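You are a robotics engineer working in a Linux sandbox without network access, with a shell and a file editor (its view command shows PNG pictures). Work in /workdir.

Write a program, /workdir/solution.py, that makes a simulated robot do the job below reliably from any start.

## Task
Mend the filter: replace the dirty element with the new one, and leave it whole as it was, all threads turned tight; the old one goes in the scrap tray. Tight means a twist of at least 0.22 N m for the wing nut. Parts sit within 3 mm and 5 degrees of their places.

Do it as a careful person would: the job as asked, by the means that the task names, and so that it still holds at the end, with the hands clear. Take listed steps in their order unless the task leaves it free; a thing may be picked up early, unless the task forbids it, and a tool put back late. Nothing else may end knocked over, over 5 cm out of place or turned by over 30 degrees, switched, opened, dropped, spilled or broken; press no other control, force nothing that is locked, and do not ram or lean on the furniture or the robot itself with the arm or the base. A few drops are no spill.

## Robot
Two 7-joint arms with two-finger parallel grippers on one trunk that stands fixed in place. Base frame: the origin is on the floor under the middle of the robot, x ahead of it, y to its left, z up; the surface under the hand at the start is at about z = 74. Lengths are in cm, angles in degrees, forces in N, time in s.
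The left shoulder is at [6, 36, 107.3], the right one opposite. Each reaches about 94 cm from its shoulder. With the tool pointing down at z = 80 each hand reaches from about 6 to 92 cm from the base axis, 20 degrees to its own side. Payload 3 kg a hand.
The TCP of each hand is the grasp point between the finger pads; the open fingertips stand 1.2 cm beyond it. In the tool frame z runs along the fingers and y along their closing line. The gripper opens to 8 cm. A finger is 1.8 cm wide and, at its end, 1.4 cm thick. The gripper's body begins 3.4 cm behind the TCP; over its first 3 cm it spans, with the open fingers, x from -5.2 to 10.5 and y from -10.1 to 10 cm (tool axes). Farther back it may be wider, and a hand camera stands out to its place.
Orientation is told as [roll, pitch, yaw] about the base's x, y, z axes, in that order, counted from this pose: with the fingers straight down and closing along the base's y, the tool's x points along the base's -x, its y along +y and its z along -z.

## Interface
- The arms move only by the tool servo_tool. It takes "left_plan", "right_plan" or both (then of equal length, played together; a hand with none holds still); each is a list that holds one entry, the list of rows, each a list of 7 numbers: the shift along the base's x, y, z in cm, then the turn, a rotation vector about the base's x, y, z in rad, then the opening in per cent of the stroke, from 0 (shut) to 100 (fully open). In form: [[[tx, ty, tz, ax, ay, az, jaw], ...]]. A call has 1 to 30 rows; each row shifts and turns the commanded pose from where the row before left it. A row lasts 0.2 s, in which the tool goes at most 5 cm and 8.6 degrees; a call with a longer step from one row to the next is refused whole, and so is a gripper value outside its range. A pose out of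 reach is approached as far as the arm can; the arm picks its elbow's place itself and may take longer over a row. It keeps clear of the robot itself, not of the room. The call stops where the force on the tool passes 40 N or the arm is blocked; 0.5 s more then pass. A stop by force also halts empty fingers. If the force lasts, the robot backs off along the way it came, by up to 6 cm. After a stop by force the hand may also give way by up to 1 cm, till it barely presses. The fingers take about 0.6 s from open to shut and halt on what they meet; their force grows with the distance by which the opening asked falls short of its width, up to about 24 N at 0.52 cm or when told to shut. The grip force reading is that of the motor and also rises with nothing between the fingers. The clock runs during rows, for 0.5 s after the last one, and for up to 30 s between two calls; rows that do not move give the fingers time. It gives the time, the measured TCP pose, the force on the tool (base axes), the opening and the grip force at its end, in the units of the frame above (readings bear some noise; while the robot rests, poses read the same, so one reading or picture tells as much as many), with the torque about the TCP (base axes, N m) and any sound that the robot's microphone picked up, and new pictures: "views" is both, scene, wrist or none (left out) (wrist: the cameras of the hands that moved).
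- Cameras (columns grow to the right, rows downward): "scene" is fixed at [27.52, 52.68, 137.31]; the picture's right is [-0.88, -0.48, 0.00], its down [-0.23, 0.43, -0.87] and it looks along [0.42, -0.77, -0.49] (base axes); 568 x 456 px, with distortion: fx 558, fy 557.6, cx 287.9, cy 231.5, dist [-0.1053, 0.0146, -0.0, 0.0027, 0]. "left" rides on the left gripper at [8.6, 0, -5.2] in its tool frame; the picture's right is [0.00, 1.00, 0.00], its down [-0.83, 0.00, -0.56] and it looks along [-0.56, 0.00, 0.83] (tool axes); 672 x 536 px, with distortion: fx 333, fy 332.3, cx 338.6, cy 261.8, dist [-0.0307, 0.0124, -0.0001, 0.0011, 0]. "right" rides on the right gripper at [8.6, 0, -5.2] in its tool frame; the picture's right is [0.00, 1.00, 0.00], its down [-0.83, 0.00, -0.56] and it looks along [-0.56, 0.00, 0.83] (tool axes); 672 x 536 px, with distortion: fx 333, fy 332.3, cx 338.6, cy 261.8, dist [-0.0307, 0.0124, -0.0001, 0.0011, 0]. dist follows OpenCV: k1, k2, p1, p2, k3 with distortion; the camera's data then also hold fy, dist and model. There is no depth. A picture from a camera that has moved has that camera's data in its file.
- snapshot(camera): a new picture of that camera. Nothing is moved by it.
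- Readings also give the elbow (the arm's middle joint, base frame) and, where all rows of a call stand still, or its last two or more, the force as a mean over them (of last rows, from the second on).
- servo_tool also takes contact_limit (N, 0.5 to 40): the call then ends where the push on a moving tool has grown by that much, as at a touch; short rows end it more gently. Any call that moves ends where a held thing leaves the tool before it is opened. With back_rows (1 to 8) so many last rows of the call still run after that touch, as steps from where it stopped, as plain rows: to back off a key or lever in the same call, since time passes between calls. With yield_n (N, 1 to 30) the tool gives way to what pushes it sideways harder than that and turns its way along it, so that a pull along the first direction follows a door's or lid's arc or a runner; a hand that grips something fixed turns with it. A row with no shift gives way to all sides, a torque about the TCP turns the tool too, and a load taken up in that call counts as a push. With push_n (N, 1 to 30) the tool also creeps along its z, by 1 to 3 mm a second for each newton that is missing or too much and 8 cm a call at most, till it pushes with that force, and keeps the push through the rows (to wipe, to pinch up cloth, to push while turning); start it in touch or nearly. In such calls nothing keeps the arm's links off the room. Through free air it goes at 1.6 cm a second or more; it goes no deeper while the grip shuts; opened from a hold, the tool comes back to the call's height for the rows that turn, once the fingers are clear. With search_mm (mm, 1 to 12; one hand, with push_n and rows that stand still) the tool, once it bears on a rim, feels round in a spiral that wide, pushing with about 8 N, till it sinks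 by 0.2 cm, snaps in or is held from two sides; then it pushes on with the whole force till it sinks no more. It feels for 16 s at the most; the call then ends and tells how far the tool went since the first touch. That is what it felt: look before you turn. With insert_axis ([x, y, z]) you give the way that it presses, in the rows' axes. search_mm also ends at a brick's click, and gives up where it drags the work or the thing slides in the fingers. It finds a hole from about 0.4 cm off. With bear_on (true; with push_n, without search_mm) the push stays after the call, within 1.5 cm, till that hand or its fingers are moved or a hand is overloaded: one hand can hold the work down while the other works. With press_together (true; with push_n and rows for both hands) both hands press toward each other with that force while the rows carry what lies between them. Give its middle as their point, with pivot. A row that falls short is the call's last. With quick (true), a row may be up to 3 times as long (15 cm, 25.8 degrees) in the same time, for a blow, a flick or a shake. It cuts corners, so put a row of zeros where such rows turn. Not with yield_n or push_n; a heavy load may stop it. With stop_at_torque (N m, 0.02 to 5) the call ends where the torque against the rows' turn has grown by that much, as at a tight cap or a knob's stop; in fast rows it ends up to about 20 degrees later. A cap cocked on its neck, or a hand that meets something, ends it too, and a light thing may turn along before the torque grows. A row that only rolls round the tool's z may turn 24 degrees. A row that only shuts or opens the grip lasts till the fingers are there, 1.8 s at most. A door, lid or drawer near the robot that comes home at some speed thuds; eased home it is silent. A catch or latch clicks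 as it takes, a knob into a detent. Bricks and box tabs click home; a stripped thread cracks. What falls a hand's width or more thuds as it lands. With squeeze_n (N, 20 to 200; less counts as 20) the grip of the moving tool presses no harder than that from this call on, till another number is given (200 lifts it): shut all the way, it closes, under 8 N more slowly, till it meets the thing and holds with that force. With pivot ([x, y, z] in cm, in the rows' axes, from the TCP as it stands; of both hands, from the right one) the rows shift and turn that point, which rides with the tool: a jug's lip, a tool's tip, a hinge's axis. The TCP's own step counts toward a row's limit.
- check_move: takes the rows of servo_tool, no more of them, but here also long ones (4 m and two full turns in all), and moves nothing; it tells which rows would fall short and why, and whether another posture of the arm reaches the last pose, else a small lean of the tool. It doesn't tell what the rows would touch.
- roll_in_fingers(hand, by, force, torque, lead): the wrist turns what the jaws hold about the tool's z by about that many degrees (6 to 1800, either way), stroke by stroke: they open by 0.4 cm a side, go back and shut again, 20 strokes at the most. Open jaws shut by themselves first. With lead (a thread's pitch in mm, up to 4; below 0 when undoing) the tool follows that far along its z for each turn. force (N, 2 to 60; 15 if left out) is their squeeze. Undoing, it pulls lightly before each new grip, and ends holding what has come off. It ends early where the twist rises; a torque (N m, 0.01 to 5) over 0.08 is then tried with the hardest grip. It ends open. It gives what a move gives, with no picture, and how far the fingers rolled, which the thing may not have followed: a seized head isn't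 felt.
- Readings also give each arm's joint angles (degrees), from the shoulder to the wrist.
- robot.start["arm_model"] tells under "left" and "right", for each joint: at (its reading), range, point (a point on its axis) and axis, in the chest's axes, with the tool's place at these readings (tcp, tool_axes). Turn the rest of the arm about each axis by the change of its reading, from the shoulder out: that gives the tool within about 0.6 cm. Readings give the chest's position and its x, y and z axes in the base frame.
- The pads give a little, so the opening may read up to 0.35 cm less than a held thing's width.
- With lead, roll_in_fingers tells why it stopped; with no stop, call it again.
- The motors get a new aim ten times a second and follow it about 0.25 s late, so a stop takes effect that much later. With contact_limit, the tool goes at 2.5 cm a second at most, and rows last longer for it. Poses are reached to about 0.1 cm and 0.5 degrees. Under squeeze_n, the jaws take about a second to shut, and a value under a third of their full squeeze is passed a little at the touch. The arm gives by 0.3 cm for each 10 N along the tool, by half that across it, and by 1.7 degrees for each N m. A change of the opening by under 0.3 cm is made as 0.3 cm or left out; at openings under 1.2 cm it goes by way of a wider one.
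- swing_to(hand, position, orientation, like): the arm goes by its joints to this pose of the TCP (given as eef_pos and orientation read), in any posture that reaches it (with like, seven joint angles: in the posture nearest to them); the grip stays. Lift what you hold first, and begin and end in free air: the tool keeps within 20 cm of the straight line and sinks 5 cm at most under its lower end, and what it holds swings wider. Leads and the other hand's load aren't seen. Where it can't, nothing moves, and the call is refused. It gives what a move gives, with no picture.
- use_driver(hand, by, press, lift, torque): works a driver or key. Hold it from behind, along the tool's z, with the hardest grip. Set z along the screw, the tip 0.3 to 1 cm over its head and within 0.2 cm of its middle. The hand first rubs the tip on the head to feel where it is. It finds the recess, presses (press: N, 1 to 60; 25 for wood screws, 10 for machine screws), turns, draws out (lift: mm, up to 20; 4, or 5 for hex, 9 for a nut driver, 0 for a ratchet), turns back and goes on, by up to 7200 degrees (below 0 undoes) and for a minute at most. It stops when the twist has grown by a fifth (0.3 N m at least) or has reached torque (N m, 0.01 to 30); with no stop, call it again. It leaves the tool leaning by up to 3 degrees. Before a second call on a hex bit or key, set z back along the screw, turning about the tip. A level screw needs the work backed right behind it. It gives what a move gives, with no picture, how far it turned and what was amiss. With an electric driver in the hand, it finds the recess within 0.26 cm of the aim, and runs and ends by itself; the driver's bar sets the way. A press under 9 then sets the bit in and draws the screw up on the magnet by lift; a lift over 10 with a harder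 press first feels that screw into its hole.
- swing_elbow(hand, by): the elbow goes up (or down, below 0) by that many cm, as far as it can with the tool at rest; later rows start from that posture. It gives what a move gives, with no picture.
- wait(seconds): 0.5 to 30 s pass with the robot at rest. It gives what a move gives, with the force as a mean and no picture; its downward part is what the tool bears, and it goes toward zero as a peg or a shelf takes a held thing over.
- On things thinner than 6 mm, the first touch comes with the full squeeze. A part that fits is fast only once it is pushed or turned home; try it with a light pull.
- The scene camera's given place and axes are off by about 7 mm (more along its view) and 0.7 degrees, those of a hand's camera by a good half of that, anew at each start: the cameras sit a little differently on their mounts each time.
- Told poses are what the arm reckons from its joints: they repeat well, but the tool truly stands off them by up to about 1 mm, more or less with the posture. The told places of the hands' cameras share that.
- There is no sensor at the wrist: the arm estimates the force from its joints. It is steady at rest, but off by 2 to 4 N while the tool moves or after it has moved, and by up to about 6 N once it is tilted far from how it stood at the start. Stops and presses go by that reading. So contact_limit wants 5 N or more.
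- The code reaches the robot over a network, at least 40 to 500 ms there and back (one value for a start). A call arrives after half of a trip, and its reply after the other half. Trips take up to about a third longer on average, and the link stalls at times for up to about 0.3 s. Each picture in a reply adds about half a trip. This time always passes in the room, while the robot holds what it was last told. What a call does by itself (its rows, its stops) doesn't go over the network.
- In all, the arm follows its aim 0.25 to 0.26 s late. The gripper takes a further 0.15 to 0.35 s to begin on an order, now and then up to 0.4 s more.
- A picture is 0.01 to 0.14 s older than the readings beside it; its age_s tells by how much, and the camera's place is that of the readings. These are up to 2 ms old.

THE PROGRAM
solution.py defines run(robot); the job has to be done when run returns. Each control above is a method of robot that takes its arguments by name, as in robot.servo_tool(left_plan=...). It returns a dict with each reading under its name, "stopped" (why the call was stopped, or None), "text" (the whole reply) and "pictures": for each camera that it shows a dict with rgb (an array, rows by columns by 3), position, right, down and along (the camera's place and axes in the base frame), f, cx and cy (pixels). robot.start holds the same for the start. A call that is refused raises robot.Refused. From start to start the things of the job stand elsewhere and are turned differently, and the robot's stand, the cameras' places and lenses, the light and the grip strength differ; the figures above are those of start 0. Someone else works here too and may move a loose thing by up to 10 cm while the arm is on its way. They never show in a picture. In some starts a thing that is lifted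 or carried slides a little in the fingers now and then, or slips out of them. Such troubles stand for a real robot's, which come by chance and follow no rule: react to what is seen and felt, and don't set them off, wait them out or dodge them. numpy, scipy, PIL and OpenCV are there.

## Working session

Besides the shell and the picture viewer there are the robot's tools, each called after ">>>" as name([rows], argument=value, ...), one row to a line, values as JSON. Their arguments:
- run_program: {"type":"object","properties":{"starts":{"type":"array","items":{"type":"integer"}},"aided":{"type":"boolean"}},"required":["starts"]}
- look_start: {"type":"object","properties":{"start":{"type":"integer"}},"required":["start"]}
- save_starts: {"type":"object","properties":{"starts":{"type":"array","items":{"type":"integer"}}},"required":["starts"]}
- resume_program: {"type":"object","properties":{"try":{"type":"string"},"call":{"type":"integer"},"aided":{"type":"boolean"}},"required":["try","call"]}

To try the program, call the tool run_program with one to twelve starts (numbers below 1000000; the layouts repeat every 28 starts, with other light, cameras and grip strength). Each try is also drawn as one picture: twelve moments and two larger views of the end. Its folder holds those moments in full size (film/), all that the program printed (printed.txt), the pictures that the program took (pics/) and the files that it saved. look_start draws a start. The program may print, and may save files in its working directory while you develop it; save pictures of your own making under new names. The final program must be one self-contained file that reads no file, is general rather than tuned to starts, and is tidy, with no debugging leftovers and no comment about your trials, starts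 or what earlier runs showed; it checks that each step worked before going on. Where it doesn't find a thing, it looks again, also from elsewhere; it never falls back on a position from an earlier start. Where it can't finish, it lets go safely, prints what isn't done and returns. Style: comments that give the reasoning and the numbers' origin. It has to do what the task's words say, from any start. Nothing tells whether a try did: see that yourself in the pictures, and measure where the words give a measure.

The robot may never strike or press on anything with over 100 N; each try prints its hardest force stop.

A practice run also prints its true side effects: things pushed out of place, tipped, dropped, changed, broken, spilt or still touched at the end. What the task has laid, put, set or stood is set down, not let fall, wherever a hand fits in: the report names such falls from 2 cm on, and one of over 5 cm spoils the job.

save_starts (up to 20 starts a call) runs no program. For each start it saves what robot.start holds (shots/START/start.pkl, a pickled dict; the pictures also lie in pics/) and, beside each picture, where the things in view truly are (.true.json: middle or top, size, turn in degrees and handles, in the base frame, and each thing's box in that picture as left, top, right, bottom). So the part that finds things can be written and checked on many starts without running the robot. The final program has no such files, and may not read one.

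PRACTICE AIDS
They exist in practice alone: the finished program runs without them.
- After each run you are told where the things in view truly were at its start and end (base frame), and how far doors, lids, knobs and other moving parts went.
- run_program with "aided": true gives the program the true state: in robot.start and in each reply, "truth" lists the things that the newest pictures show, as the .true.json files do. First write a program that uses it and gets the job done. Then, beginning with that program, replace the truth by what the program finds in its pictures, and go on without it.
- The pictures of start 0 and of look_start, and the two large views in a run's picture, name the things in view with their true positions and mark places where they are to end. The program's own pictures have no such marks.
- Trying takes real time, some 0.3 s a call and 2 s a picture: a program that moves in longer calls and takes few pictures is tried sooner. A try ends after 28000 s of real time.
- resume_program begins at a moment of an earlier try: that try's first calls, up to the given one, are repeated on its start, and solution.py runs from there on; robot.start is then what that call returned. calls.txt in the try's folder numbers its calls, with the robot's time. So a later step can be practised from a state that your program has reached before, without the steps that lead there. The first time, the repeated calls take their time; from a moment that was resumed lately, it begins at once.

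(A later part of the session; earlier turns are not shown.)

View /workdir/v/a.png

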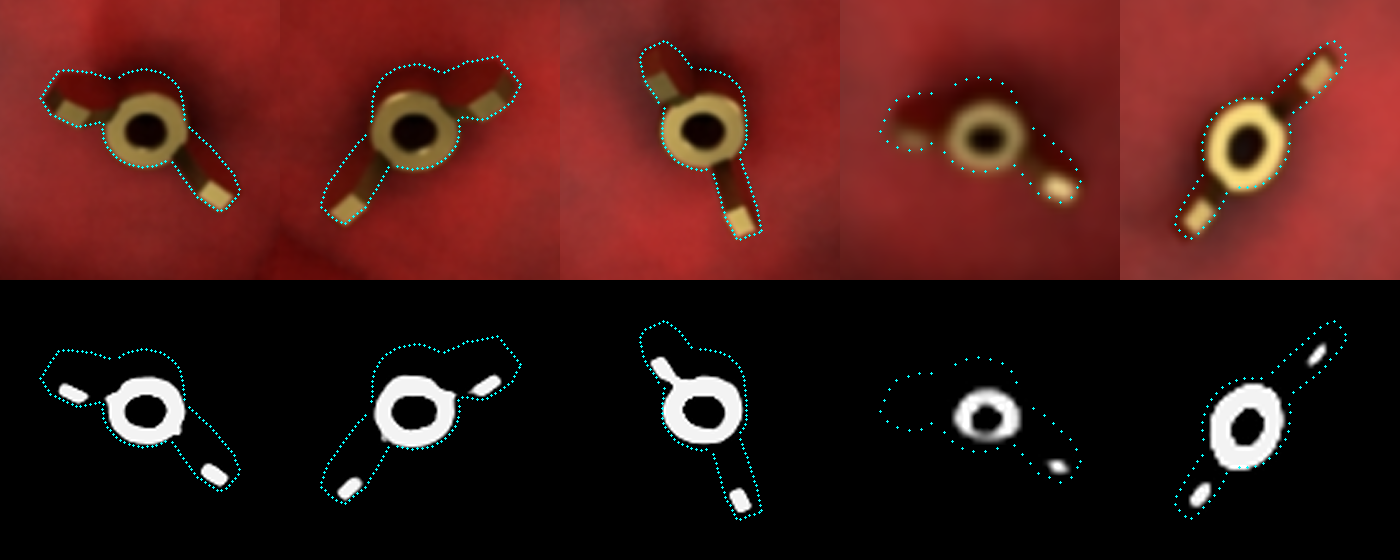

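```bash
cd /workdir && ls && wc -l src/*.py && cat build.sh && cat src/p1.py src/p2.py
```

```text
__pycache__
build.sh
col.py
crop.py
dump.py
e1.py
e10.py
e2.py
e3.py
e4.py
e5.py
e6.py
e7.py
e8.py
e9.py
e_.py
ed.py
ev.sh
fault.py
force.py
harness.py
layouts.pkl
lib0.py
lib1.py
mont.py
pics
quiet.py
runs
shots
show.py
solution.py
src
start0
t_ag.py
t_cal.py
t_env.py
t_find.py
t_g2.py
t_g3.py
t_grasp.py
t_leaf.py
t_m.py
t_nut.py
t_shape.py
t_spots.py
t_stale.py
t_x.py
t_y.py
tcommon.py
tweak.py
v
vis0.py
  193 src/p1.py
  206 src/p2.py
   83 src/p3.py
  192 src/p4.py
  229 src/p5.py
  481 src/p6.py
 1384 total
#!/bin/bash
# build.sh            -> final;  build.sh t -> with logging;  build.sh f "names" prob seed -> forced drops
cat src/p*.py > solution.py
[ -n "$1" ] && cat harness.py >> solution.py
[ "$1" = f ] && { echo "WHICH='$2'; PROB=$3; SEED=$4" >> solution.py; cat force.py >> solution.py; }
python3 -m py_compile solution.py
"""Change the element of an oil filter.

The wing nut is screwed off and set aside, the bowl is set aside, the dirty element goes into
the scrap tray, the new one onto the rod, the bowl back over it, and the nut is turned tight.

Every part is found by fitting its outline to pictures of the hand cameras, and is looked at
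again just before the fingers shut. A part that has slipped out is searched for, stood up if
it has fallen over, and taken again.

Lengths are in cm, angles in degrees unless a name says otherwise, forces in N.
"""
import itertools
from collections import namedtuple
from contextlib import suppress

import cv2
import numpy as np
from scipy.ndimage import maximum_filter1d
from scipy.spatial import ConvexHull, cKDTree
from scipy.spatial.transform import Rotation

TABLE = 74.0                    # height of the bench, from the job's description
UP = np.array([0.0, 0.0, 1.0])

# Heights on the filter, measured on it above the bench.
SEAT = TABLE + 4.4              # floor of the cup that carries element and bowl
NUT_SEAT = SEAT + 9.8           # top of the seated bowl's neck
ROD_TOP = TABLE + 15.5
PITCH = 0.125                   # M8 thread
THREAD = 0.7                    # the nut's rise from tight to free


class Mishap(Exception):
    """An attempt went wrong; the step can be tried again after a new look."""


class Trouble(Exception):
    """The job cannot be finished."""


# ---------------------------------------------------------------------------------- geometry

def turn(yaw, tilt=0.0, spin=0.0):
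    """Rotation by spin about z, then tilt about y, then yaw about z."""
    return Rotation.from_euler("ZYZ", [yaw, tilt, spin], degrees=True).as_matrix()


def first(items):
    return items[0]


def wrap(angle, period=360.0):
    return (angle + period / 2) % period - period / 2


def heading(vector):
    return float(np.degrees(np.arctan2(vector[1], vector[0])))


def apart(a, b):
    """Distance on the bench's plane."""
    return float(np.hypot(a[0] - b[0], a[1] - b[1]))


def at_height(point, z):
    return np.array([point[0], point[1], z], float)


def lathe(profile, sides=48):
    """Corners of a solid of revolution, from (radius, z) pairs."""
    angles = np.arange(sides) * 2 * np.pi / sides
    return np.array([[r * np.cos(a), r * np.sin(a), z] for r, z in profile for a in angles])


def box(xs, ys, zs):
    return np.array(list(itertools.product(xs, ys, zs)), float)


def skin(corners, spacing=0.7):
    """Points that cover the surface of a convex solid."""
    points = []
    for a, b, c in corners[ConvexHull(corners).simplices]:
        n = int(max(np.linalg.norm(b - a), np.linalg.norm(c - a)) / spacing * 1.5) + 1
        u, v = np.mgrid[:n + 1, :n + 1].reshape(2, -1) / n
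        points.append((a + u[:, None] * (b - a) + v[:, None] * (c - a))[u + v <= 1.0001])
    points = np.concatenate(points)
    return points[np.unique(np.round(points / spacing), axis=0, return_index=True)[1]]


class Place(namedtuple("Place", "origin axes")):
    """Where a thing is: the middle of its foot, and its axes (z from foot to top)."""

    def of(self, points):
        return np.asarray(points) @ self.axes.T + self.origin

    def then(self, inner):
        return Place(self.of(inner.origin), self.axes @ inner.axes)

    def inverse(self):
        return Place(-self.origin @ self.axes, self.axes.T)

    @property
    def tilt(self):
        return float(np.degrees(np.arccos(np.clip(self.axes[2, 2], -1, 1))))


class Thing:
    """A thing of the job: its outline as convex solids, its colour, and its last known place."""

    def __init__(self, name, colour, solids, walls=None):
        self.name, self.colour, self.solids = name, colour, solids
        self.corners = np.concatenate(solids)
        self.height = self.corners[:, 2].max()
        self.walls = walls or solids
        self.skin = np.concatenate([skin(s) for s in self.walls])
        self.middle = (self.corners.min(0) + self.corners.max(0)) * [0.5, 0.5, 0.46]    # all are foot-heavy
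        self.width = np.sqrt(ConvexHull(self.corners).area / 4)     # root of the mean outline's area
        self.upright = self.attitudes = [turn(yaw) for yaw in range(-90, 90, 15)]
        self.place = None                                   # None while it is held or missing


Hold = namedtuple("Hold", "height width")       # a point on a part's axis, and its width there


class Part(Thing):
    """A thing that is carried. pinch is how it is held from above when it stands, holds is
    where it can be held when it has fallen over; up to a tilt of sway it rocks back on its foot."""

    def __init__(self, name, colour, solids, pinch, holds, sway, winged=False, reversible=False):
        super().__init__(name, colour, solids)
        self.pinch, self.holds, self.sway = pinch, holds, sway
        self.winged, self.reversible = winged, reversible
        self.upright = [turn(yaw) for yaw in range(0, 180 if winged else 1, 30)]
        self.attitudes = self.upright + [turn(yaw, tilt, 90) for tilt in (45, 90, 130) for yaw in range(0, 360, 30)]
        self.attitudes += [axes @ turn(0, 180) for axes in self.upright]

    @property
    def stands(self):
        return self.place.tilt < 10

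    def flipped(self):
        """Its place with foot and top swapped."""
        return self.place.then(Place(UP * self.height, turn(0, 180)))

    def choose_top(self, way):
        """Where both ends are alike, the one that points that way counts as the top."""
        if self.reversible and self.place.axes[:, 2] @ way < 0:
            self.place = self.flipped()


# The parts' shapes, measured in close pictures and with the finger gap.
WING = [(0.85, 0.14), (1.6, 0.55), (2.29, 1.3), (2.4, 2.0), (2.12, 2.4), (1.51, 2.31), (0.85, 1.33)]
NUT = [lathe([(0.91, 0), (0.91, 1.29)], 24)] + [
    np.array([[side * x, y, z] for x, z in WING for y in (-0.23, 0.23)]) for side in (1, -1)]
SHOULDER = [(3.78, 6.9), (3.72, 7.3), (3.5, 7.72), (2.7, 8.1), (1.4, 8.35)]
NECK = lathe([(1.42, 8.2), (1.42, 9.8)])
BOWL = [lathe([(3.78, 0)] + SHOULDER), NECK]
BOWL_IN_CUP = [lathe([(3.78, 0.5)] + SHOULDER), NECK]       # the cup hides the rim
ELEMENT = [lathe([(2.8, 0), (2.8, 7.2)])]
TRAY = [box((-6.5, 6.5), (-7.5, 7.5), (0, 3.5))]
TRAY_FLOOR = 0.4
TRAY_WALLS = ([box((6.0 * s, 6.5 * s), (-7.5, 7.5), (0, 3.5)) for s in (1, -1)]
              + [box((-6.5, 6.5), (7.0 * s, 7.5 * s), (0, 3.5)) for s in (1, -1)])
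PLATE = [box((-6, 6), (-8, 8), (0, 0.8))]
HEAD = PLATE + [
    np.concatenate([lathe([(4.6, 0.8), (4.6, 4.0)], 16), box((-1.2, 1.2), (-6.6, 6.6), (0.8, 3.4))]),
    box((-0.9, 0.9), (-8.6, 8.6), (1.0, 2.9)),              # the two ports
    *(lathe([(0.6, 0.8), (0.6, 1.5)], 6) + bolt for bolt in box((-4.8, 4.8), (-6.8, 6.8), (0,))),
    lathe([(0.9, 4.0), (0.9, 11.2)], 8),                    # stand pipe and rod
    lathe([(0.4, 11.2), (0.4, ROD_TOP - TABLE)], 8),
    *(box((3.8, 4.3), (-1.1, 1.1), (4.0, 5.1)) @ turn(yaw) for yaw in range(0, 360, 30))]    # the cup's lip
# The leaflet is an A3 board that leans back from its front edge, with a prop behind it.
LEAFLET = [np.concatenate([box((0, 0.1), (-21, 21), (0,)), box((14.2, 14.3), (-21, 21), (26.6,))])]
LEAFLET_ROOM = [np.concatenate([box((-0.5, 20), (-21.5, 21.5), (0,)), box((14,), (-21.5, 21.5), (27.5,))])]

# The gripper in the tool's frame: body and camera as described, and the wrist behind them.
GRIPPER = [np.concatenate([box((-2.5, 2.5), (-10.2, 10.2), (-3.4,)), box((-5.2, 3.5), (-10.3, 10.3), (-4.3, -11))]),
           np.concatenate([box((6.5, 10.7), (-2.5, 2.5), (-3.9, -8.5)), box((3,), (-1, 1), (-9, -12))]),
           lathe([(5.5, -11), (7.5, -16), (7.5, -28)], 12)]
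WRIST_BEND = box((0, 15.5), (-7, 7), (-14.5, -28))          # stands out toward the shoulder


def finger_solids(gap):
    """Both fingers in the tool's frame: pads as described, shanks widening to the body."""
    solids = []
    for s in (1, -1):
        inner, outer = s * gap / 2, s * (gap / 2 + 1.4)
        solids.append(box((-0.9, 0.9), (inner, outer), (-1.0, 1.2)))
        solids.append(np.concatenate([box((-0.9, 0.9), (inner + s * 0.8, outer + s * 0.4), (-0.2,)),
                                      box((-1.1, 1.1), (inner + s * 1.0, outer + s * 1.4), (-3.6,))]))
    return solids


# ------------------------------------------------------------------------------------ vision

def ramp(x, zero, one):
    return np.clip((x - zero) / (one - zero), 0, 1)


class View:
    """One picture with its camera. mount is the camera's true seat against the told one
    (shift and rotation vector in its own axes). blind marks what the hand itself hides, and
    carried what its load hides."""

    def __init__(self, picture, mount, tool, gap):
        self.told = Place(np.array(picture["position"], float),
                          np.array([picture[k] for k in ("right", "down", "along")], float).T)
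        self.focal = np.array([picture["f"], picture.get("fy", picture["f"])])
        self.centre = np.array([picture["cx"], picture["cy"]])
        self.dist = np.array(picture.get("dist", np.zeros(5)), float)
        self.seat(mount)
        # The grey bench fills most of every picture, so it serves as the white balance.
        rgb = cv2.GaussianBlur(np.asarray(picture["rgb"], np.float32), (0, 0), 0.8)
        sample = rgb[:340:4, ::4].reshape(-1, 3)
        grey = sample[(sample.min(1) > 45) & (sample.max(1) < 1.45 * sample.min(1))]
        self.rgb = rgb / (np.median(grey, axis=0) if len(grey) else np.float32(128))
        self.masks = {}
        self.blind = cv2.dilate(self.outline(finger_solids(gap), tool), np.ones((25, 25)))
        self.blind[485:] = 1                                # the gripper's body
        self.carried = np.zeros_like(self.blind)

    def seat(self, mount):
        self.camera = self.told.then(Place(mount[:3], Rotation.from_rotvec(mount[3:]).as_matrix()))

    def project(self, points):
        q = (points - self.camera.origin) @ self.camera.axes
        x, y = np.moveaxis(q[..., :2] / np.maximum(q[..., 2:], 0.3), -1, 0)
        r2 = np.minimum(x * x + y * y, 2.0)                 # the lens model ends at the corners
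        k1, k2, p1, p2, k3 = self.dist
        k = 1 + r2 * (k1 + r2 * (k2 + r2 * k3))
        xc, yc = np.clip(x, -2, 2), np.clip(y, -2, 2)
        return np.stack([x * k + 2 * p1 * xc * yc + p2 * (r2 + 2 * xc * xc),
                         y * k + p1 * (r2 + 2 * yc * yc) + 2 * p2 * xc * yc], -1) * self.focal + self.centre

    def ray(self, pixel):
        flat = np.array([[(pixel - self.centre) / self.focal]])
        x, y = cv2.undistortPoints(flat, np.eye(3), self.dist).ravel()
        ray = self.camera.axes @ [x, y, 1.0]
        return ray / np.linalg.norm(ray)

    def outline(self, solids, place):
        image = np.zeros(self.rgb.shape[:2], np.uint8)
        for solid in solids:
            pixels = np.clip(self.project(place.of(solid)), -2000, 2000)
            cv2.fillConvexPoly(image, cv2.convexHull(np.round(pixels * 16).astype(np.int32)), 1, shift=4)
        return image

    def mask(self, colour):
        """How well each pixel has that colour, 0 to 1. The bounds lie between the parts'
        colours, told as log(red/green), log(green/blue) and log(brightness/bench)."""
        if colour not in self.masks:
            log = np.log(self.rgb + 0.03)
            a, b, light = log[..., 0] - log[..., 1], log[..., 1] - log[..., 2], log.max(2)

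            def dark():             # the darker a pixel, the less its hue can be trusted
                return (ramp(light, -0.55, -0.8) * ramp(a, -0.22, -0.1) * ramp(b, -0.25, -0.12)
                        * ramp(a - 1.5 * np.maximum(b, 0) - 0.4 * ramp(light, -1.2, -1.7), 0.4, 0.2))

            def orange():
                return ramp(b, 0.15, 0.35) * ramp(a - 0.3 * b, -0.04, 0.04) * ramp(a - 0.7 * b, 0.1, 0)

            rules = {
                "green": lambda: ramp(a, -0.1, -0.22) * ramp(b, 0, 0.08) * ramp(b + 0.6 * a, 0.45, 0.25),
                "brass": lambda: (ramp(b, 0.18, 0.4) * ramp(a - 0.3 * b, 0.12, 0.04)
                                  * ramp(a + 0.35 * b, -0.08, 0.05)),
                "pleats": lambda: orange() * ramp(b, 0.55, 0.75),
                "fresh": lambda: np.minimum(orange() + dark(), 1),
                "dirty": lambda: dark() * ramp(b, 0.9, 0.7),
                "red": lambda: ramp(a, 0.3, 0.5) * ramp(b - 0.25 * a, 0.15, 0.05),
                "blue": lambda: ramp(a, -0.1, -0.2) * ramp(b, -0.08, -0.18) * ramp(light, -1.3, -1.0),
                "white": lambda: ramp(light, 0.15, 0.3) * ramp(np.abs(a) + np.abs(b), 0.35, 0.25),
            }
            self.masks[colour] = rules[colour]().astype(np.float32)
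        return self.masks[colour]


def sample(image, pixels, outside=0):
    pixels = np.asarray(pixels, np.float32)
    return cv2.remap(image, pixels[..., 0], pixels[..., 1], cv2.INTER_LINEAR,
                     borderMode=cv2.BORDER_CONSTANT, borderValue=outside)


def rim_points(view, thing, place):
    """Points of the thing that lie on its outline (own frame), with outward normals in the picture."""
    hulls = []
    for solid in thing.solids:
        pixels = np.clip(view.project(place.of(solid)), -2000, 2000)
        order = cv2.convexHull(pixels.astype(np.float32), returnPoints=False).ravel()
        step = np.roll(pixels[order], -1, axis=0) - pixels[order]
        length = np.linalg.norm(step, axis=1) + 1e-9
        hulls.append((solid[order], pixels[order], step[:, ::-1] * [1, -1] / length[:, None], length))
    spacing = np.clip(sum(h[3].sum() for h in hulls) / 160, 2.0, 10.0)
    points, normals = [], []
    for i, (corners, _, normal, length) in enumerate(hulls):
        ends = np.cumsum(length)
        along = np.arange(spacing / 2, ends[-1], spacing)
        edge = np.searchsorted(ends, along)
        rest = ((ends[edge] - along) / length[edge])[:, None]
        mine = corners[edge] * rest + np.roll(corners, -1, axis=0)[edge] * (1 - rest)
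        pixels = view.project(place.of(mine))
        free = np.ones(len(mine), bool)
        for j, (_, starts, others, _) in enumerate(hulls):
            if j != i:
                free &= (pixels @ others.T - (starts * others).sum(1)).max(1) > 1.0
        points.append(mine[free])
        normals.append(normal[edge][free])
    return np.concatenate(points), np.concatenate(normals)


def match_edges(view, thing, place, reach, hidden):
    """Pairs points of the outline with the nearest place, up to reach pixels off, where the
    thing's colour ends. The colour picks the edge; the steepest change gives its exact place."""
    points, normals = rim_points(view, thing, place)
    pixels = view.project(place.of(points))
    if len(points):
        near = pixels[:, None] + np.array([-4, 0, 4])[:, None] * normals[:, None]
        seen = sample(hidden, near, 1).max(1) == 0
        points, normals, pixels = points[seen], normals[seen], pixels[seen]
    if not len(points):
        return points, normals, pixels, np.zeros(0)
    steps = np.arange(-reach - 4, reach + 5.0)
    lines = pixels[:, None] + steps[:, None] * normals[:, None]
    colour, rgb = sample(view.mask(thing.colour), lines), sample(view.rgb, lines)
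    ending = (colour[:, :-8] + colour[:, 2:-6] - colour[:, 6:-2] - colour[:, 8:]) / 2
    slope = np.linalg.norm(rgb[:, 2:] - rgb[:, :-2], axis=2)
    merit = np.maximum(ending, 0) * np.sqrt(slope[:, 3:-3]) / (1 + (steps[4:-4] / reach) ** 2)
    merit[sample(hidden, lines, 1)[:, 4:-4] > 0] = 0
    rows, best = np.arange(len(points)), merit.argmax(1)
    weight = ramp(ending[rows, best], 0.25, 0.7) * (merit[rows, best] > 0)
    best = best + 2 + np.stack([slope[rows, best + k] for k in (2, 3, 4)]).argmax(0)
    before, peak, after = (slope[rows, best + k] for k in (-1, 0, 1))
    shift = steps[best + 1] + np.clip((after - before) / np.maximum(4 * peak - 2 * (before + after), 1e-6), -1, 1)
    return points, normals, pixels + shift[:, None] * normals, weight


Fit = namedtuple("Fit", "places mount")
STANDING = (3, 3, 0.001, 0.001, 0.001, 30)      # how far a fit may go: x, y, z and turns about them
LYING = (3, 3, 0.2, 0.001, 0.001, 3)
ROUGH = (5, 5, 0.7, 0.001, 0.001, 30)
LOOSE = (3, 3, 1.5, 20, 20, 30)


def fit(views, things, places, freedom, reaches, hidden=None, mount=None):
    """Moves the things, as one body, till their outlines lie on the pictures' edges (robust
    Gauss-Newton). With a mount, the camera's seat is fitted too."""
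    hidden = hidden or [view.blind for view in views]
    pivot = places[0].of(things[0].middle)
    spread = np.array([*freedom[:3], *np.radians(freedom[3:])])
    state = np.zeros(6)
    if mount is not None:       # the hand cameras are told to be off by about 4 mm and 0.4 degrees
        spread = np.concatenate([spread, [0.3, 0.3, 0.6], np.radians([0.4] * 3)])
        state = np.concatenate([state, mount])

    def apply(state):
        if mount is not None:
            for view in views:
                view.seat(state[6:])
        axes = Rotation.from_rotvec(state[3:6]).as_matrix()
        return [Place(pivot + state[:3] - axes @ pivot, axes).then(place) for place in places]

    for reach in reaches:
        now = apply(state)
        matches = [(view, k, *match_edges(view, thing, now[k], reach, cover))
                   for view, cover in zip(views, hidden) for k, thing in enumerate(things)]

        def misfit(state):
            moved = apply(state)
            return np.concatenate([((view.project(moved[k].of(points)) - found) * normals).sum(1)
                                   for view, k, points, normals, found, _ in matches])

        trust = np.concatenate([m[-1] for m in matches])
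        error = misfit(state)
        slopes = np.stack([(misfit(state + 1e-4 * unit) - error) / 1e-4 for unit in np.eye(len(state))], 1)
        step = np.zeros(len(state))
        for scale in (reach, reach / 2, reach / 4):
            # Neighbouring edge points err alike, so ten of them count as one pixel-true reading.
            weight = 0.1 * trust / (1 + ((error + slopes @ step) / scale) ** 2) ** 2
            step = -np.linalg.solve(slopes.T @ (slopes * weight[:, None]) + np.diag(spread ** -2.0),
                                    slopes.T @ (weight * error) + state / spread ** 2)
        state = state + step
    return Fit(apply(state), state[6:])


def agreement(views, thing, place, hidden=None, within=1.5):
    """The share of the visible outline that lies on an edge of the thing's colour, times the
    share of the inside that has this colour. Near 1 for a true place."""
    on_edge = rim = whole = coloured = area = 0.0
    for view, cover in zip(views, hidden or [view.blind for view in views]):
        points, normals, found, weight = match_edges(view, thing, place, int(2 * within) + 1, cover)
        off = ((view.project(place.of(points)) - found) * normals).sum(1)
        on_edge += (weight * np.exp(-0.5 * (off / within) ** 2)).sum()
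        rim += len(points)
        whole += len(rim_points(view, thing, place)[0])
        inside = view.outline(thing.solids, place) > cover
        coloured += view.mask(thing.colour)[inside].sum()
        area += inside.sum()
    return on_edge / max(rim, 0.4 * whole, 30) * coloured / max(area, 1)
```

```bash
cd /workdir && cat src/p3.py src/p4.py
```

```text
def hidden_by(view, others, thing, middle):
    """What the hand and the other things hide of a thing whose middle is at that point."""
    eye = view.camera.origin
    foot = max(middle[2] - thing.middle[2] + 0.3, TABLE + 1)
    cover = np.zeros_like(view.blind)
    for other in others:
        walls = [wall for wall in other.walls if other.place.of(wall)[:, 2].max() > foot
                 and apart(other.place.of(wall.mean(0)), eye) < apart(middle, eye) - 1
                 and ((other.place.of(wall) - eye) @ view.camera.axes[:, 2]).min() > 1]
        cover |= view.outline(walls, other.place)
    return view.blind | view.carried | cv2.dilate(cover, np.ones((5, 5)))


def patches(view, thing):
    """Patches of the thing's colour: the ray to each, and its width at a distance of one."""
    mask = ((view.mask(thing.colour) > 0.5) > view.blind).astype(np.uint8)
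    mask = cv2.morphologyEx(mask, cv2.MORPH_CLOSE, np.ones((3, 3)))
    mask = cv2.morphologyEx(mask, cv2.MORPH_OPEN, np.ones((3, 3)))
    _, _, stats, middles = cv2.connectedComponentsWithStats(mask)
    found = []
    for area, middle in sorted(zip(stats[1:, 4], middles[1:].tolist()), reverse=True)[:20]:
        ray = view.ray(np.array(middle))
        found.append((ray, np.sqrt(area * (ray @ view.camera.axes[:, 2]) ** 3) / view.focal[0]))
    return found


def sightings(views, thing, floors):
    """Points where a patch has about the thing's size: where its ray comes down to the
    thing's height above a floor, or meets the ray of a patch in another picture."""
    seen = [[(view.camera.origin, *patch) for patch in patches(view, thing)] for view in views]
    points = []

    def sized(width, distance):
        return 0.4 < width * distance / thing.width < 1.5      # it may be half hidden

    for ones, others in itertools.combinations(seen, 2):
        for (a, u, width_a), (b, v, width_b) in itertools.product(ones, others):
            s, t = np.linalg.lstsq(np.stack([u, -v], 1), b - a, rcond=None)[0]
            miss = np.linalg.norm(a + s * u - b - t * v)
            if sized(width_a, s) and sized(width_b, t) and miss < thing.width / 4:
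                points.append((a + s * u + b + t * v) / 2)
    for (a, u, width), floor in itertools.product(itertools.chain(*seen), floors):
        s = (floor + thing.middle[2] - a[2]) / min(u[2], -0.1)
        if sized(width, s):
            points.append(a + s * u)
    distinct = []
    for point in points:
        if point[2] > TABLE - 1 and all(np.linalg.norm(point - p) > thing.width / 5 for p in distinct):
            distinct.append(point)
    return distinct


def overlap(views, thing, place, hidden):
    """A quick measure of a guess: colour inside its outline against colour around it."""
    common = either = 0.0
    for view, cover in zip(views, hidden):
        outline = view.outline(thing.solids, place)
        x, y, w, h = cv2.boundingRect(outline)
        window = np.s_[max(y - h // 4, 0):y + h + h // 4:2, max(x - w // 4, 0):x + w + w // 4:2]
        seen = cover[window] == 0
        inside, colour = outline[window][seen], view.mask(thing.colour)[window][seen]
        common += (inside * colour).sum()
        either += np.maximum(inside, colour).sum()
    return common / max(either, 10)


def search(views, thing, attitudes, freedom, others, floors, allowed):
    """The places that the pictures suggest for the thing, as (agreement, place), the best first."""
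    guesses = []
    for point in filter(allowed, sightings(views, thing, floors)):
        hidden = [hidden_by(view, others, thing, point) for view in views]
        places = [Place(point - axes @ thing.middle, axes) for axes in attitudes]
        rated = [(overlap(views, thing, place, hidden), place, hidden) for place in places]
        guesses += sorted(rated, key=first, reverse=True)[:4 * len(views)]
    found = []
    for _, place, hidden in sorted(guesses, key=first, reverse=True)[:10 * len(views)]:
        distance = np.linalg.norm(place.origin - views[0].camera.origin)
        reach = int(np.clip(0.25 * thing.width / distance * views[0].focal[0], 6, 40))
        place = fit(views, [thing], [place], freedom, (reach, reach, reach // 2 + 1, 4, 3, 3), hidden).places[0]
        found.append((agreement(views, thing, place, hidden), place))
    return sorted(found, key=first, reverse=True)


# ------------------------------------------------------------------------------------ motion
# A pose is (x, y, z, yaw, tilt): the fingers always close along a level line, about which the
# tool tilts, camera up for a positive tilt. So every grasp can be reached from straight above.

FINGERS_DOWN = np.diag([-1.0, 1.0, -1.0])
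FACES = np.array([UP, -UP] + [turn(yaw, tilt)[:, 2] for tilt in range(30, 180, 30) for yaw in range(0, 360, 30)])
OPEN = 8.0
EMPTY = 0.2                     # a gap below this holds nothing; a wing of the nut reads 0.3
CAUGHT = 15.0                   # more force than a part's weight and the reading's error of 6 N explain
REACH = (30.0, 76.0)            # from the shoulder, at any height, with the tool pointing down
STRETCH = 13.0                  # gained at most by tilting the tool
ACROSS = 27.0                   # farther over the middle a hand would meet the parked one
WRIST_MIDDLE = -45.0            # the last joint's range is -209 to 119
AHEAD = 24.0                    # nearer than this there is only the robot's trunk


def tool_at(pose):
    return Place(np.array(pose[:3], float), turn(pose[3], pose[4]) @ FINGERS_DOWN)


def raised(pose, by):
    return pose + np.array([0, 0, by, 0, 0])


def rise_needed(solids, points, margin):
    """How far the solids, given as (corners, place), must go up to keep the margin to the bench
    and the points there and at every greater height. At 0 or below they can come straight down."""
    rise = -np.inf
    for corners, place in solids:
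        placed = place.of(corners)
        low, high = placed.min(0) - margin, placed.max(0) + margin
        rise = max(rise, TABLE - low[2])
        near = points[((points[:, :2] > low[:2]) & (points[:, :2] < high[:2])).all(1)]
        depth = (corners @ FACES.T).max(0) + margin - place.inverse().of(near) @ FACES.T
        slope = FACES @ place.axes[2] + 1e-9
        leaves, enters = (-depth / slope)[:, slope < 0].min(1), (-depth / slope)[:, slope > 0].max(1)
        rise = leaves[leaves >= enters].max(initial=rise)
    return rise


class Hand:
    """One arm with its camera. load is the part that it holds, grip that part's place in the tool."""

    def __init__(self, robot, side):
        self.robot, self.side = robot, side
        self.sign = 1 if side == "left" else -1
        self.shoulder = np.array([6.0, 36.0 * self.sign])
        self.mount = np.zeros(6)
        self.jaw = 100
        self.load = self.grip = self.rod = self.held_gap = None
        self.note(robot.start)

    def note(self, reply):
        position, angles, self.force, self.torque, self.gap, self.joints = (
            np.array(reply[f"{self.side}_{name}"], float)
            for name in ("eef_pos", "orientation", "ft_force", "wrist_torque", "finger_gap", "joint angles"))
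        axes = Rotation.from_euler("xyz", angles, degrees=True).as_matrix() @ FINGERS_DOWN
        self.tool = Place(position, axes)
        about = self.easy_yaw(position) + (self.joints[6] - WRIST_MIDDLE) * self.sign   # tells the whole turns
        yaw = about + wrap(heading(axes[:, 1]) - 90 - about)
        self.pose = np.array([*position, yaw, heading([-axes[2, 2], axes[2, 0]])])

    def easy_yaw(self, point):
        """The yaw that leaves the last joint in the middle of its range."""
        return heading(point[:2] - self.shoulder) + WRIST_MIDDLE * self.sign

    def unwound(self, pose):
        pose = np.array(pose, float)
        pose[3] = self.easy_yaw(pose) + wrap(pose[3] - self.easy_yaw(pose))
        return pose

    def reaches(self, point, stretch=0.0):
        return (REACH[0] - stretch / 2 <= apart(point, self.shoulder) <= REACH[1] + stretch
                and point[1] * self.sign >= -ACROSS and point[0] >= AHEAD)

    def nearest(self, point):
        way = np.array([point[0], max(point[1] * self.sign, -ACROSS) * self.sign]) - self.shoulder
        return self.shoulder + way * np.clip(np.linalg.norm(way), *REACH) / np.linalg.norm(way)

    def solids(self, pose, gap, with_load=True):
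        tool = tool_at(pose)
        inward = at_height(self.shoulder - pose[:2], 0) @ tool.axes
        solids = [(corners, tool) for corners in finger_solids(gap) + GRIPPER]
        solids.append((WRIST_BEND, Place(tool.origin, tool.axes @ turn(heading(inward)))))
        if self.load and with_load:
            solids += [(corners, tool.then(self.grip)) for corners in self.load.solids]
        return solids

    def rows(self, poses):
        """The robot rounds each row, so each one also makes up for the rounding of those before."""
        rows, aim = [], self.tool
        for goal in map(tool_at, poses):
            shift = np.round(goal.origin - aim.origin, 2)
            twist = np.round(Rotation.from_matrix(goal.axes @ aim.axes.T).as_rotvec(), 3)
            aim = Place(aim.origin + shift, Rotation.from_rotvec(twist).as_matrix() @ aim.axes)
            rows.append([*shift.tolist(), *twist.tolist(), self.jaw])
        return rows

    def along(self, path, step, angle):
        """Evenly spaced poses on the way through the path's poses."""
        path = np.array([self.pose, *path])
        legs = np.diff(path, axis=0)
        lengths = np.maximum(np.linalg.norm(legs[:, :3], axis=1) / step, np.linalg.norm(legs[:, 3:], axis=1) / angle)
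        marks = np.concatenate([[0], np.cumsum(lengths + 1e-9)])
        stops = np.linspace(0, marks[-1], int(np.ceil(marks[-1])) + 1)[1:]
        return np.stack([np.interp(stops, marks, column) for column in path.T], 1)

    def via(self, goal, *bends):
        """The poses on the way to the goal. The tool travels upright, as a tilted one would swing
        the wrist out of reach."""
        if apart(goal, self.pose) < 3 and abs(goal[3] - self.pose[3]) < 10:
            return [goal]
        start, end = ([np.array([*self.nearest(pose), *pose[2:4], 0])] if abs(pose[4]) > 2 else []
                      for pose in (self.pose, goal))
        return [*start, *bends, *end, goal]

    def can(self, pose):
        """Whether the arm can go over the pose and come down to it. With the elbow up, the wrist
        lets the fingers point outward by a degree for each cm beyond 23 from the shoulder."""
        outward = -pose[4] * np.cos(np.radians(pose[3] - heading(pose[:2] - self.shoulder)))
        if (not self.reaches(pose, STRETCH) or outward > apart(pose, self.shoulder) - 23
                or abs(wrap(pose[3] - self.easy_yaw(pose))) > 155):
            return False
        pose = self.unwound(pose)
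        way = self.along([raised(p, ROD_TOP - p[2]) for p in (self.pose, *self.via(pose))] + [pose], 20, 40)
        reply = self.robot.check_move(**{f"{self.side}_plan": [self.rows(way)]})
        return "every row is in reach" in reply["text"]

    def play(self, rows, **options):
        """Runs the rows; tells why they were stopped, or None."""
        for start in range(0, len(rows), 30):
            reply = self.robot.servo_tool(**{f"{self.side}_plan": [rows[start:start + 30]]}, **options)
            self.note(reply)
            stopped = reply["stopped"] or ("out of reach" if "out of reach" in reply["text"] else None)
            if self.load and (self.gap < max(self.held_gap - 1, EMPTY) or "left the tool" in (stopped or "")):
                self.held_gap = self.gap
                raise Mishap(f"the {self.load.name} slipped")
            if stopped:
                return stopped
        return None

    def move(self, *path, step=4.0, **options):
        stopped = self.play(self.rows(self.along(path, step, 8.0)), **options)
        if stopped:
            raise Mishap(f"the {self.side} arm was stopped: {stopped}")

    def lower(self, pose):
        """Goes down to the pose or to the first touch, the last centimetre at 6 mm a second.
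        7 N lies safely above the force reading's error in motion."""
        slow = [raised(pose, h) for h in np.arange(1.08, -0.01, -0.12) if pose[2] + h < self.pose[2]] or [pose]
        return self.play(self.rows([*self.along(slow[:1], 4.0, 8.0), *slow[1:]]), contact_limit=7)

    def roll(self, by, rise=0.0, angle=22.5, **options):
        """Turns the upright tool about its own axis, rising as it goes; tells whether a twist ended it."""
        share = np.linspace(0, 1, int(abs(by) / angle) + 2)
        rises, twists = np.diff(np.round(share * rise, 2)), np.diff(np.round(share * np.radians(by), 3))
        stopped = self.play([[0, 0, up, 0, 0, twist, self.jaw]
                             for up, twist in zip(rises.tolist(), twists.tolist())], **options)
        if stopped and "torque" not in stopped:
            raise Mishap(f"the {self.side} wrist was stopped: {stopped}")
        return bool(stopped)

    def set_opening(self, opening):
        self.jaw = round(float(100 * opening / OPEN))
        self.play([[0] * 6 + [self.jaw]] * 2)

    @property
    def holding(self):
        """Whether the gap still fits the load; fingers that have lost it may have shut on the rod."""
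        return bool(self.load) and self.gap > (EMPTY if self.load.winged else self.load.pinch.width - 1)

    @property
    def wound_up(self):
        """With the upper arm upright, joints 1 and 3 share an axis and creep against each other
        toward their stops at 164 degrees. One long move can add 100."""
        return abs(self.joints[2]) > 60

    def unwind(self, position):
        self.note(self.robot.swing_to(hand=self.side, position=position, orientation=[0, 0, 0],
                                      like=list(self.robot.start[f"{self.side}_joint angles"])))

    def wait(self, seconds):
        self.note(self.robot.wait(seconds=seconds))

    def look(self):
        picture = self.robot.snapshot(camera=self.side)["pictures"][self.side]
        view = View(picture, self.mount, self.tool, self.gap)
        if self.load:
            view.carried = cv2.dilate(view.outline(self.load.solids, self.tool.then(self.grip)), np.ones((15, 15)))
        return view
```

```bash
cd /workdir && cat src/p5.py
```

```text
# --------------------------------------------------------------------------------- the bench

SURE = 0.4          # true places agree by 0.5 or more, the leaflet's pictures by a third at most
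THREEFOLD = 0.3     # enough from three sides, of which one may be half hidden
LIKELY = 0.22       # enough where the thing is expected; glare can halve the agreement
MARGIN = 1.3        # kept to everything on the way: errors of sight and corners cut by the servo
LOOKOUT = TABLE + 36.0      # the fingertips pass over the leaflet, the tallest thing


class Bench:
    """Knows what stands where, and moves and looks with one hand at a time."""

    def __init__(self, robot):
        self.hands = [Hand(robot, "right"), Hand(robot, "left")]
        self.hand = self.hands[0]
        # The pinches are as deep as they can be: the fingertips stay just off the bowl under the
        # nut and off the bowl's shoulder, and over an element the palm stays just off the rod.
        self.nut = Part("wing nut", "brass", NUT, Hold(1.55, 1.8),
                        [Hold(1.8, 4.8), Hold(1.3, 4.8)], sway=30, winged=True)
        self.bowl = Part("bowl", "green", BOWL, Hold(9.7, 2.95),
                         [Hold(9.5, 2.95), Hold(9.8, 2.95), Hold(2, 7.5), Hold(1, 7.5)], sway=15)
        self.dirty, self.fresh = (
            Part(name, colour, ELEMENT, Hold(7.75, 5.6), [Hold(h, 5.6) for h in (5.4, 6.3, 3.6)] + [Hold(3.6, 7.2)],
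                 sway=15, reversible=True) for name, colour in (("dirty element", "dirty"), ("new element", "fresh")))
        self.tray = Thing("scrap tray", "red", TRAY, TRAY_WALLS)
        self.head = Thing("filter head", "blue", PLATE, HEAD)
        self.leaflet = Thing("leaflet", "white", LEAFLET, LEAFLET_ROOM)
        self.filter = Thing("filter", "green", BOWL_IN_CUP)
        self.failed_grasps = []
        self.loose = [self.nut, self.bowl, self.dirty, self.fresh, self.tray]

    def hands_in_turn(self):
        return sorted(self.hands, key=lambda hand: hand is not self.hand)

    def others(self, *besides):
        return [t for t in (*self.loose, self.head, self.leaflet) if t.place and t not in besides]

    def obstacles(self, *besides):
        return np.concatenate([np.zeros((0, 3))] + [thing.place.of(thing.skin) for thing in self.others(*besides)])

    def on_filter(self, thing):
        return apart(thing.place.origin, self.head.place.origin) < 1

    def in_tray(self, point):
        return bool(self.tray.place) and (np.abs(self.tray.place.inverse().of(point)[:2]) < [6, 7]).all()

    def scrapped(self):
        return self.dirty.place and self.in_tray(self.dirty.place.of(self.dirty.middle))

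    def vacant(self, thing, point):
        """Whether the thing can be there: about within reach, not in mid-air, and not inside something else."""
        if not any(hand.reaches(point, STRETCH) for hand in self.hands):
            return False
        if self.head.place and point[2] > NUT_SEAT and apart(point, self.head.place.origin) > 5:
            return False
        if self.leaflet.place:
            x, y, z = self.leaflet.place.inverse().of(point)
            if abs(y) < 21 and x > 0.53 * z - 1:
                return False
        twin = {self.dirty: self.fresh, self.fresh: self.dirty}.get(thing)
        return not (twin and twin.place and np.linalg.norm(twin.place.of(twin.middle) - point) < 4)

    # ---- getting about

    def route(self, poses):
        """The way through the poses in steps of a centimetre, at the lowest heights that are
        clear; it rises once and sinks once."""
        hand, points = self.hand, self.obstacles()
        path = np.array([hand.pose, *hand.along([raised(p, hand.pose[2] - p[2]) for p in poses], 1.0, 5.0)])
        clear = maximum_filter1d([pose[2] + rise_needed(hand.solids(pose, hand.gap), points, MARGIN)
                                  for pose in path], 3)
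        path[:, 2] = np.minimum(np.maximum.accumulate(clear), np.maximum.accumulate(clear[::-1])[::-1])
        return path

    def travel(self, goal):
        """Goes up, over, and down as near to the goal as the margin allows. An empty hand stays
        high. A load is carried low, and where it has to be high, beside the filter: in front
        it could tumble off the bench, and behind out of reach."""
        hand, goal = self.hand, self.hand.unwound(goal)
        path = self.route(hand.via(goal))
        goal[2] = max(goal[2], path[-1, 2])
        if not hand.load:
            path[:, 2] = np.linspace(hand.pose[2], goal[2], len(path)).clip(max(path[:, 2].max() + 2, ROD_TOP + 4))
        elif apart(goal, hand.pose) > 5:
            x, y, _ = self.head.place.origin
            bends = [np.array([x, y + side, *(hand.pose + goal)[2:4] / 2, 0]) for side in (-12, 12, 16)]
            path = min([path] + [self.route(hand.via(goal, bend)) for bend in bends if hand.reaches(bend)],
                       key=lambda way: np.sum(20 + (way[:, 2] - way[:, 2].min()) ** 2 * abs(way[:, 0] - x).clip(1, 6)))
        path[:, 2] = path[:, 2].clip(min(hand.pose[2], goal[2]))
        step = 2.0 if hand.load else 4.0
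        if path[0, 2] > hand.pose[2]:       # a call of its own, so that this corner is not cut
            hand.move(path[0], step=step, **({"contact_limit": CAUGHT} if hand.load else {}))
        hand.move(*path, goal, step=step)

    def park(self):
        """Takes the hand up and out to its side, where the arm also has room to unwind."""
        hand, rest = self.hand, [40, 58 * self.hand.sign, LOOKOUT]
        try:
            self.travel([*rest, 0, 0])
        except Mishap:
            if not hand.wound_up or hand.pose[2] < LOOKOUT - 5:
                raise
        if hand.wound_up:
            hand.unwind(rest)

    def use(self, hand):
        if hand is not self.hand or hand.wound_up:
            self.park()
            self.hand = hand

    def look_from(self, point, z, swing):
        """A picture from over the point, or as near as the arm comes; at a swing of 0 the camera
        is on the shoulder's side."""
        self.use(self.hand)
        xy = self.hand.nearest(point)
        self.travel([*xy, z, heading(xy - self.hand.shoulder) - swing * self.hand.sign, 0])
        return self.hand.look()

    # ---- looking

    def spot(self, views, thing, attitudes, floor=TABLE):
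        """The best place in any one of some distant pictures, or None."""
        found = [hit for view in views
                 for hit in search([view], thing, attitudes, ROUGH, self.others(thing), [floor],
                                   lambda point: thing is self.leaflet or self.vacant(thing, point))]
        score, place = max(found, key=first, default=(0, None))
        return Place(at_height(place.origin, floor), place.axes) if score > SURE else None

    def survey(self):
        """Finds the filter and what stands round it; where that fails, looks again from elsewhere."""
        for x, y in ((46, 19), (58, 26), (38, 32)):     # over the near half of the bench, the hands well apart
            with suppress(Mishap):
                return self.survey_from(x, y)
        raise Trouble("the filter is not in sight")

    def survey_from(self, x, y):
        for thing in self.others():
            thing.place = None
        for hand in self.hands_in_turn():
            hand.move([x, y * hand.sign, LOOKOUT + 2, 0, 0])
        views = [hand.look() for hand in self.hands]
        self.bowl.place = self.spot(views, self.filter, [np.eye(3)], SEAT)
        if not self.bowl.place:
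            raise Mishap("the filter is not in sight")
        for thing in (self.leaflet, self.tray, self.fresh):
            thing.place = self.spot(views, thing, thing.upright)
        # The hand that reaches more of the work goes last, and stays.
        work = [thing.place.origin for thing in (self.bowl, self.tray, self.fresh) if thing.place]
        helper, self.hand = sorted(self.hands, key=lambda hand: [hand.reaches(point) for point in work])
        for hand in (helper, self.hand):
            self.use(hand)
            overview = self.calibrate()
            for thing in (self.leaflet, self.tray, self.fresh):
                thing.place = self.spot([overview], thing, thing.upright) or thing.place
        for thing in (self.tray, self.fresh):
            self.locate(thing)

    def calibrate(self):
        """Pictures of the shut filter from four sides give its axis to a millimetre, and with
        it how the camera really sits on the hand. Returns the widest of them."""
        hand, bowl = self.hand, self.bowl.place
        views = [self.look_from(bowl.origin - [8, 0, 0], LOOKOUT, heading(bowl.origin[:2] - hand.shoulder) * hand.sign)]
        views += [self.look_from(bowl.origin, ROD_TOP + 5.5, swing) for swing in (-60, 30, 120)]
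        (bowl,), mount = fit(views, [self.filter], [bowl], STANDING, (40, 30, 20, 12), mount=np.zeros(6))
        nut = max((Place(at_height(bowl.origin, NUT_SEAT), axes) for axes in self.nut.upright),
                  key=lambda place: overlap(views, self.nut, place, [view.blind for view in views]))
        (nut, bowl), hand.mount = fit(views, [self.nut, self.filter], [nut, bowl], STANDING,
                                      (20, 12, 8, 4, 3, 3), mount=mount)
        if min(agreement(views, self.nut, nut), agreement(views, self.filter, bowl)) < THREEFOLD:
            raise Mishap("the filter does not look as it should")
        hand.rod = nut.origin
        self.nut.place, self.bowl.place, self.dirty.place = nut, bowl, bowl
        self.head.place = max((Place(at_height(nut.origin, TABLE), axes) for axes in self.head.upright),
                              key=lambda place: overlap(views, self.head, place, [view.blind for view in views]))
        return views[0]

    def confirm(self, view, thing, freedom=STANDING):
        """Corrects the thing's place from a close picture; if it is not there, it counts as missing."""
        cover = hidden_by(view, self.others(thing), thing, thing.place.of(thing.middle))
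        place = fit([view], [thing], [thing.place], freedom, (20, 12, 6, 3, 3), [cover]).places[0]
        if agreement([view], thing, place, [cover]) < LIKELY:
            thing.place = None
            raise Mishap(f"the {thing.name} is not where it was")
        thing.place = place

    def locate(self, thing):
        """Looks for a missing thing: first round the hand, then all over the bench with both hands."""
        here, middle = self.hand.pose[:3], self.head.place.origin
        stations = [(self.hand, here, swing) for swing in (0, 120, -100)]
        stations += [(hand, middle + [x, y * hand.sign, 0], swing)
                     for hand in self.hands_in_turn()
                     for x, y, swing in ((-15, 0, 0), (-15, 28, 0), (8, 28, 30), (5, 5, 150))]
        tried = []
        for hand, point, swing in stations:
            if thing.place:
                return
            self.use(hand)
            view = self.look_from(point, LOOKOUT, swing)
            hits = search([view], thing, thing.attitudes, LOOSE, self.others(thing), [TABLE, NUT_SEAT],
                          lambda point: self.vacant(thing, point))
            for score, place in hits:
                point = place.of(thing.middle)
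                if not thing.place and score > LIKELY and all(apart(point, old) > 4 for old in tried):
                    tried.append(point)
                    self.inspect(thing, point)
        if not thing.place:
            raise Trouble(f"the {thing.name} is not in sight")

    def take_stock(self):
        """Finds what is missing, and sees that nothing else has been knocked away."""
        for thing in sorted(self.loose, key=lambda thing: bool(thing.place)):
            if thing.place and not self.on_filter(thing):
                with suppress(Mishap):
                    self.confirm(self.look_from(thing.place.origin, LOOKOUT - 10, 0), thing)
            self.locate(thing)

    def inspect(self, thing, point):
        """Tells from three sides whether the thing is near that point, and how it lies."""
        if not self.hand.reaches(point):
            self.use(min(self.hands, key=lambda hand: (not hand.reaches(point), apart(point, hand.shoulder))))
        views = [self.look_from(point, point[2] + 8 + thing.width, swing) for swing in (-70, 35, 140)]
        for score, place in search(views, thing, thing.attitudes, LOOSE, self.others(thing), [TABLE],
                                   lambda near: apart(near, point) < 10 and self.vacant(thing, near))[:1]:
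            # The two elements have one shape; only the new one has bright pleats.
            pleats = np.concatenate([view.mask("pleats")[view.outline(thing.solids, place) > 0] for view in views])
            if score > THREEFOLD and thing is not (self.dirty if pleats.mean() > 0.1 else self.fresh):
                thing.place = place
```

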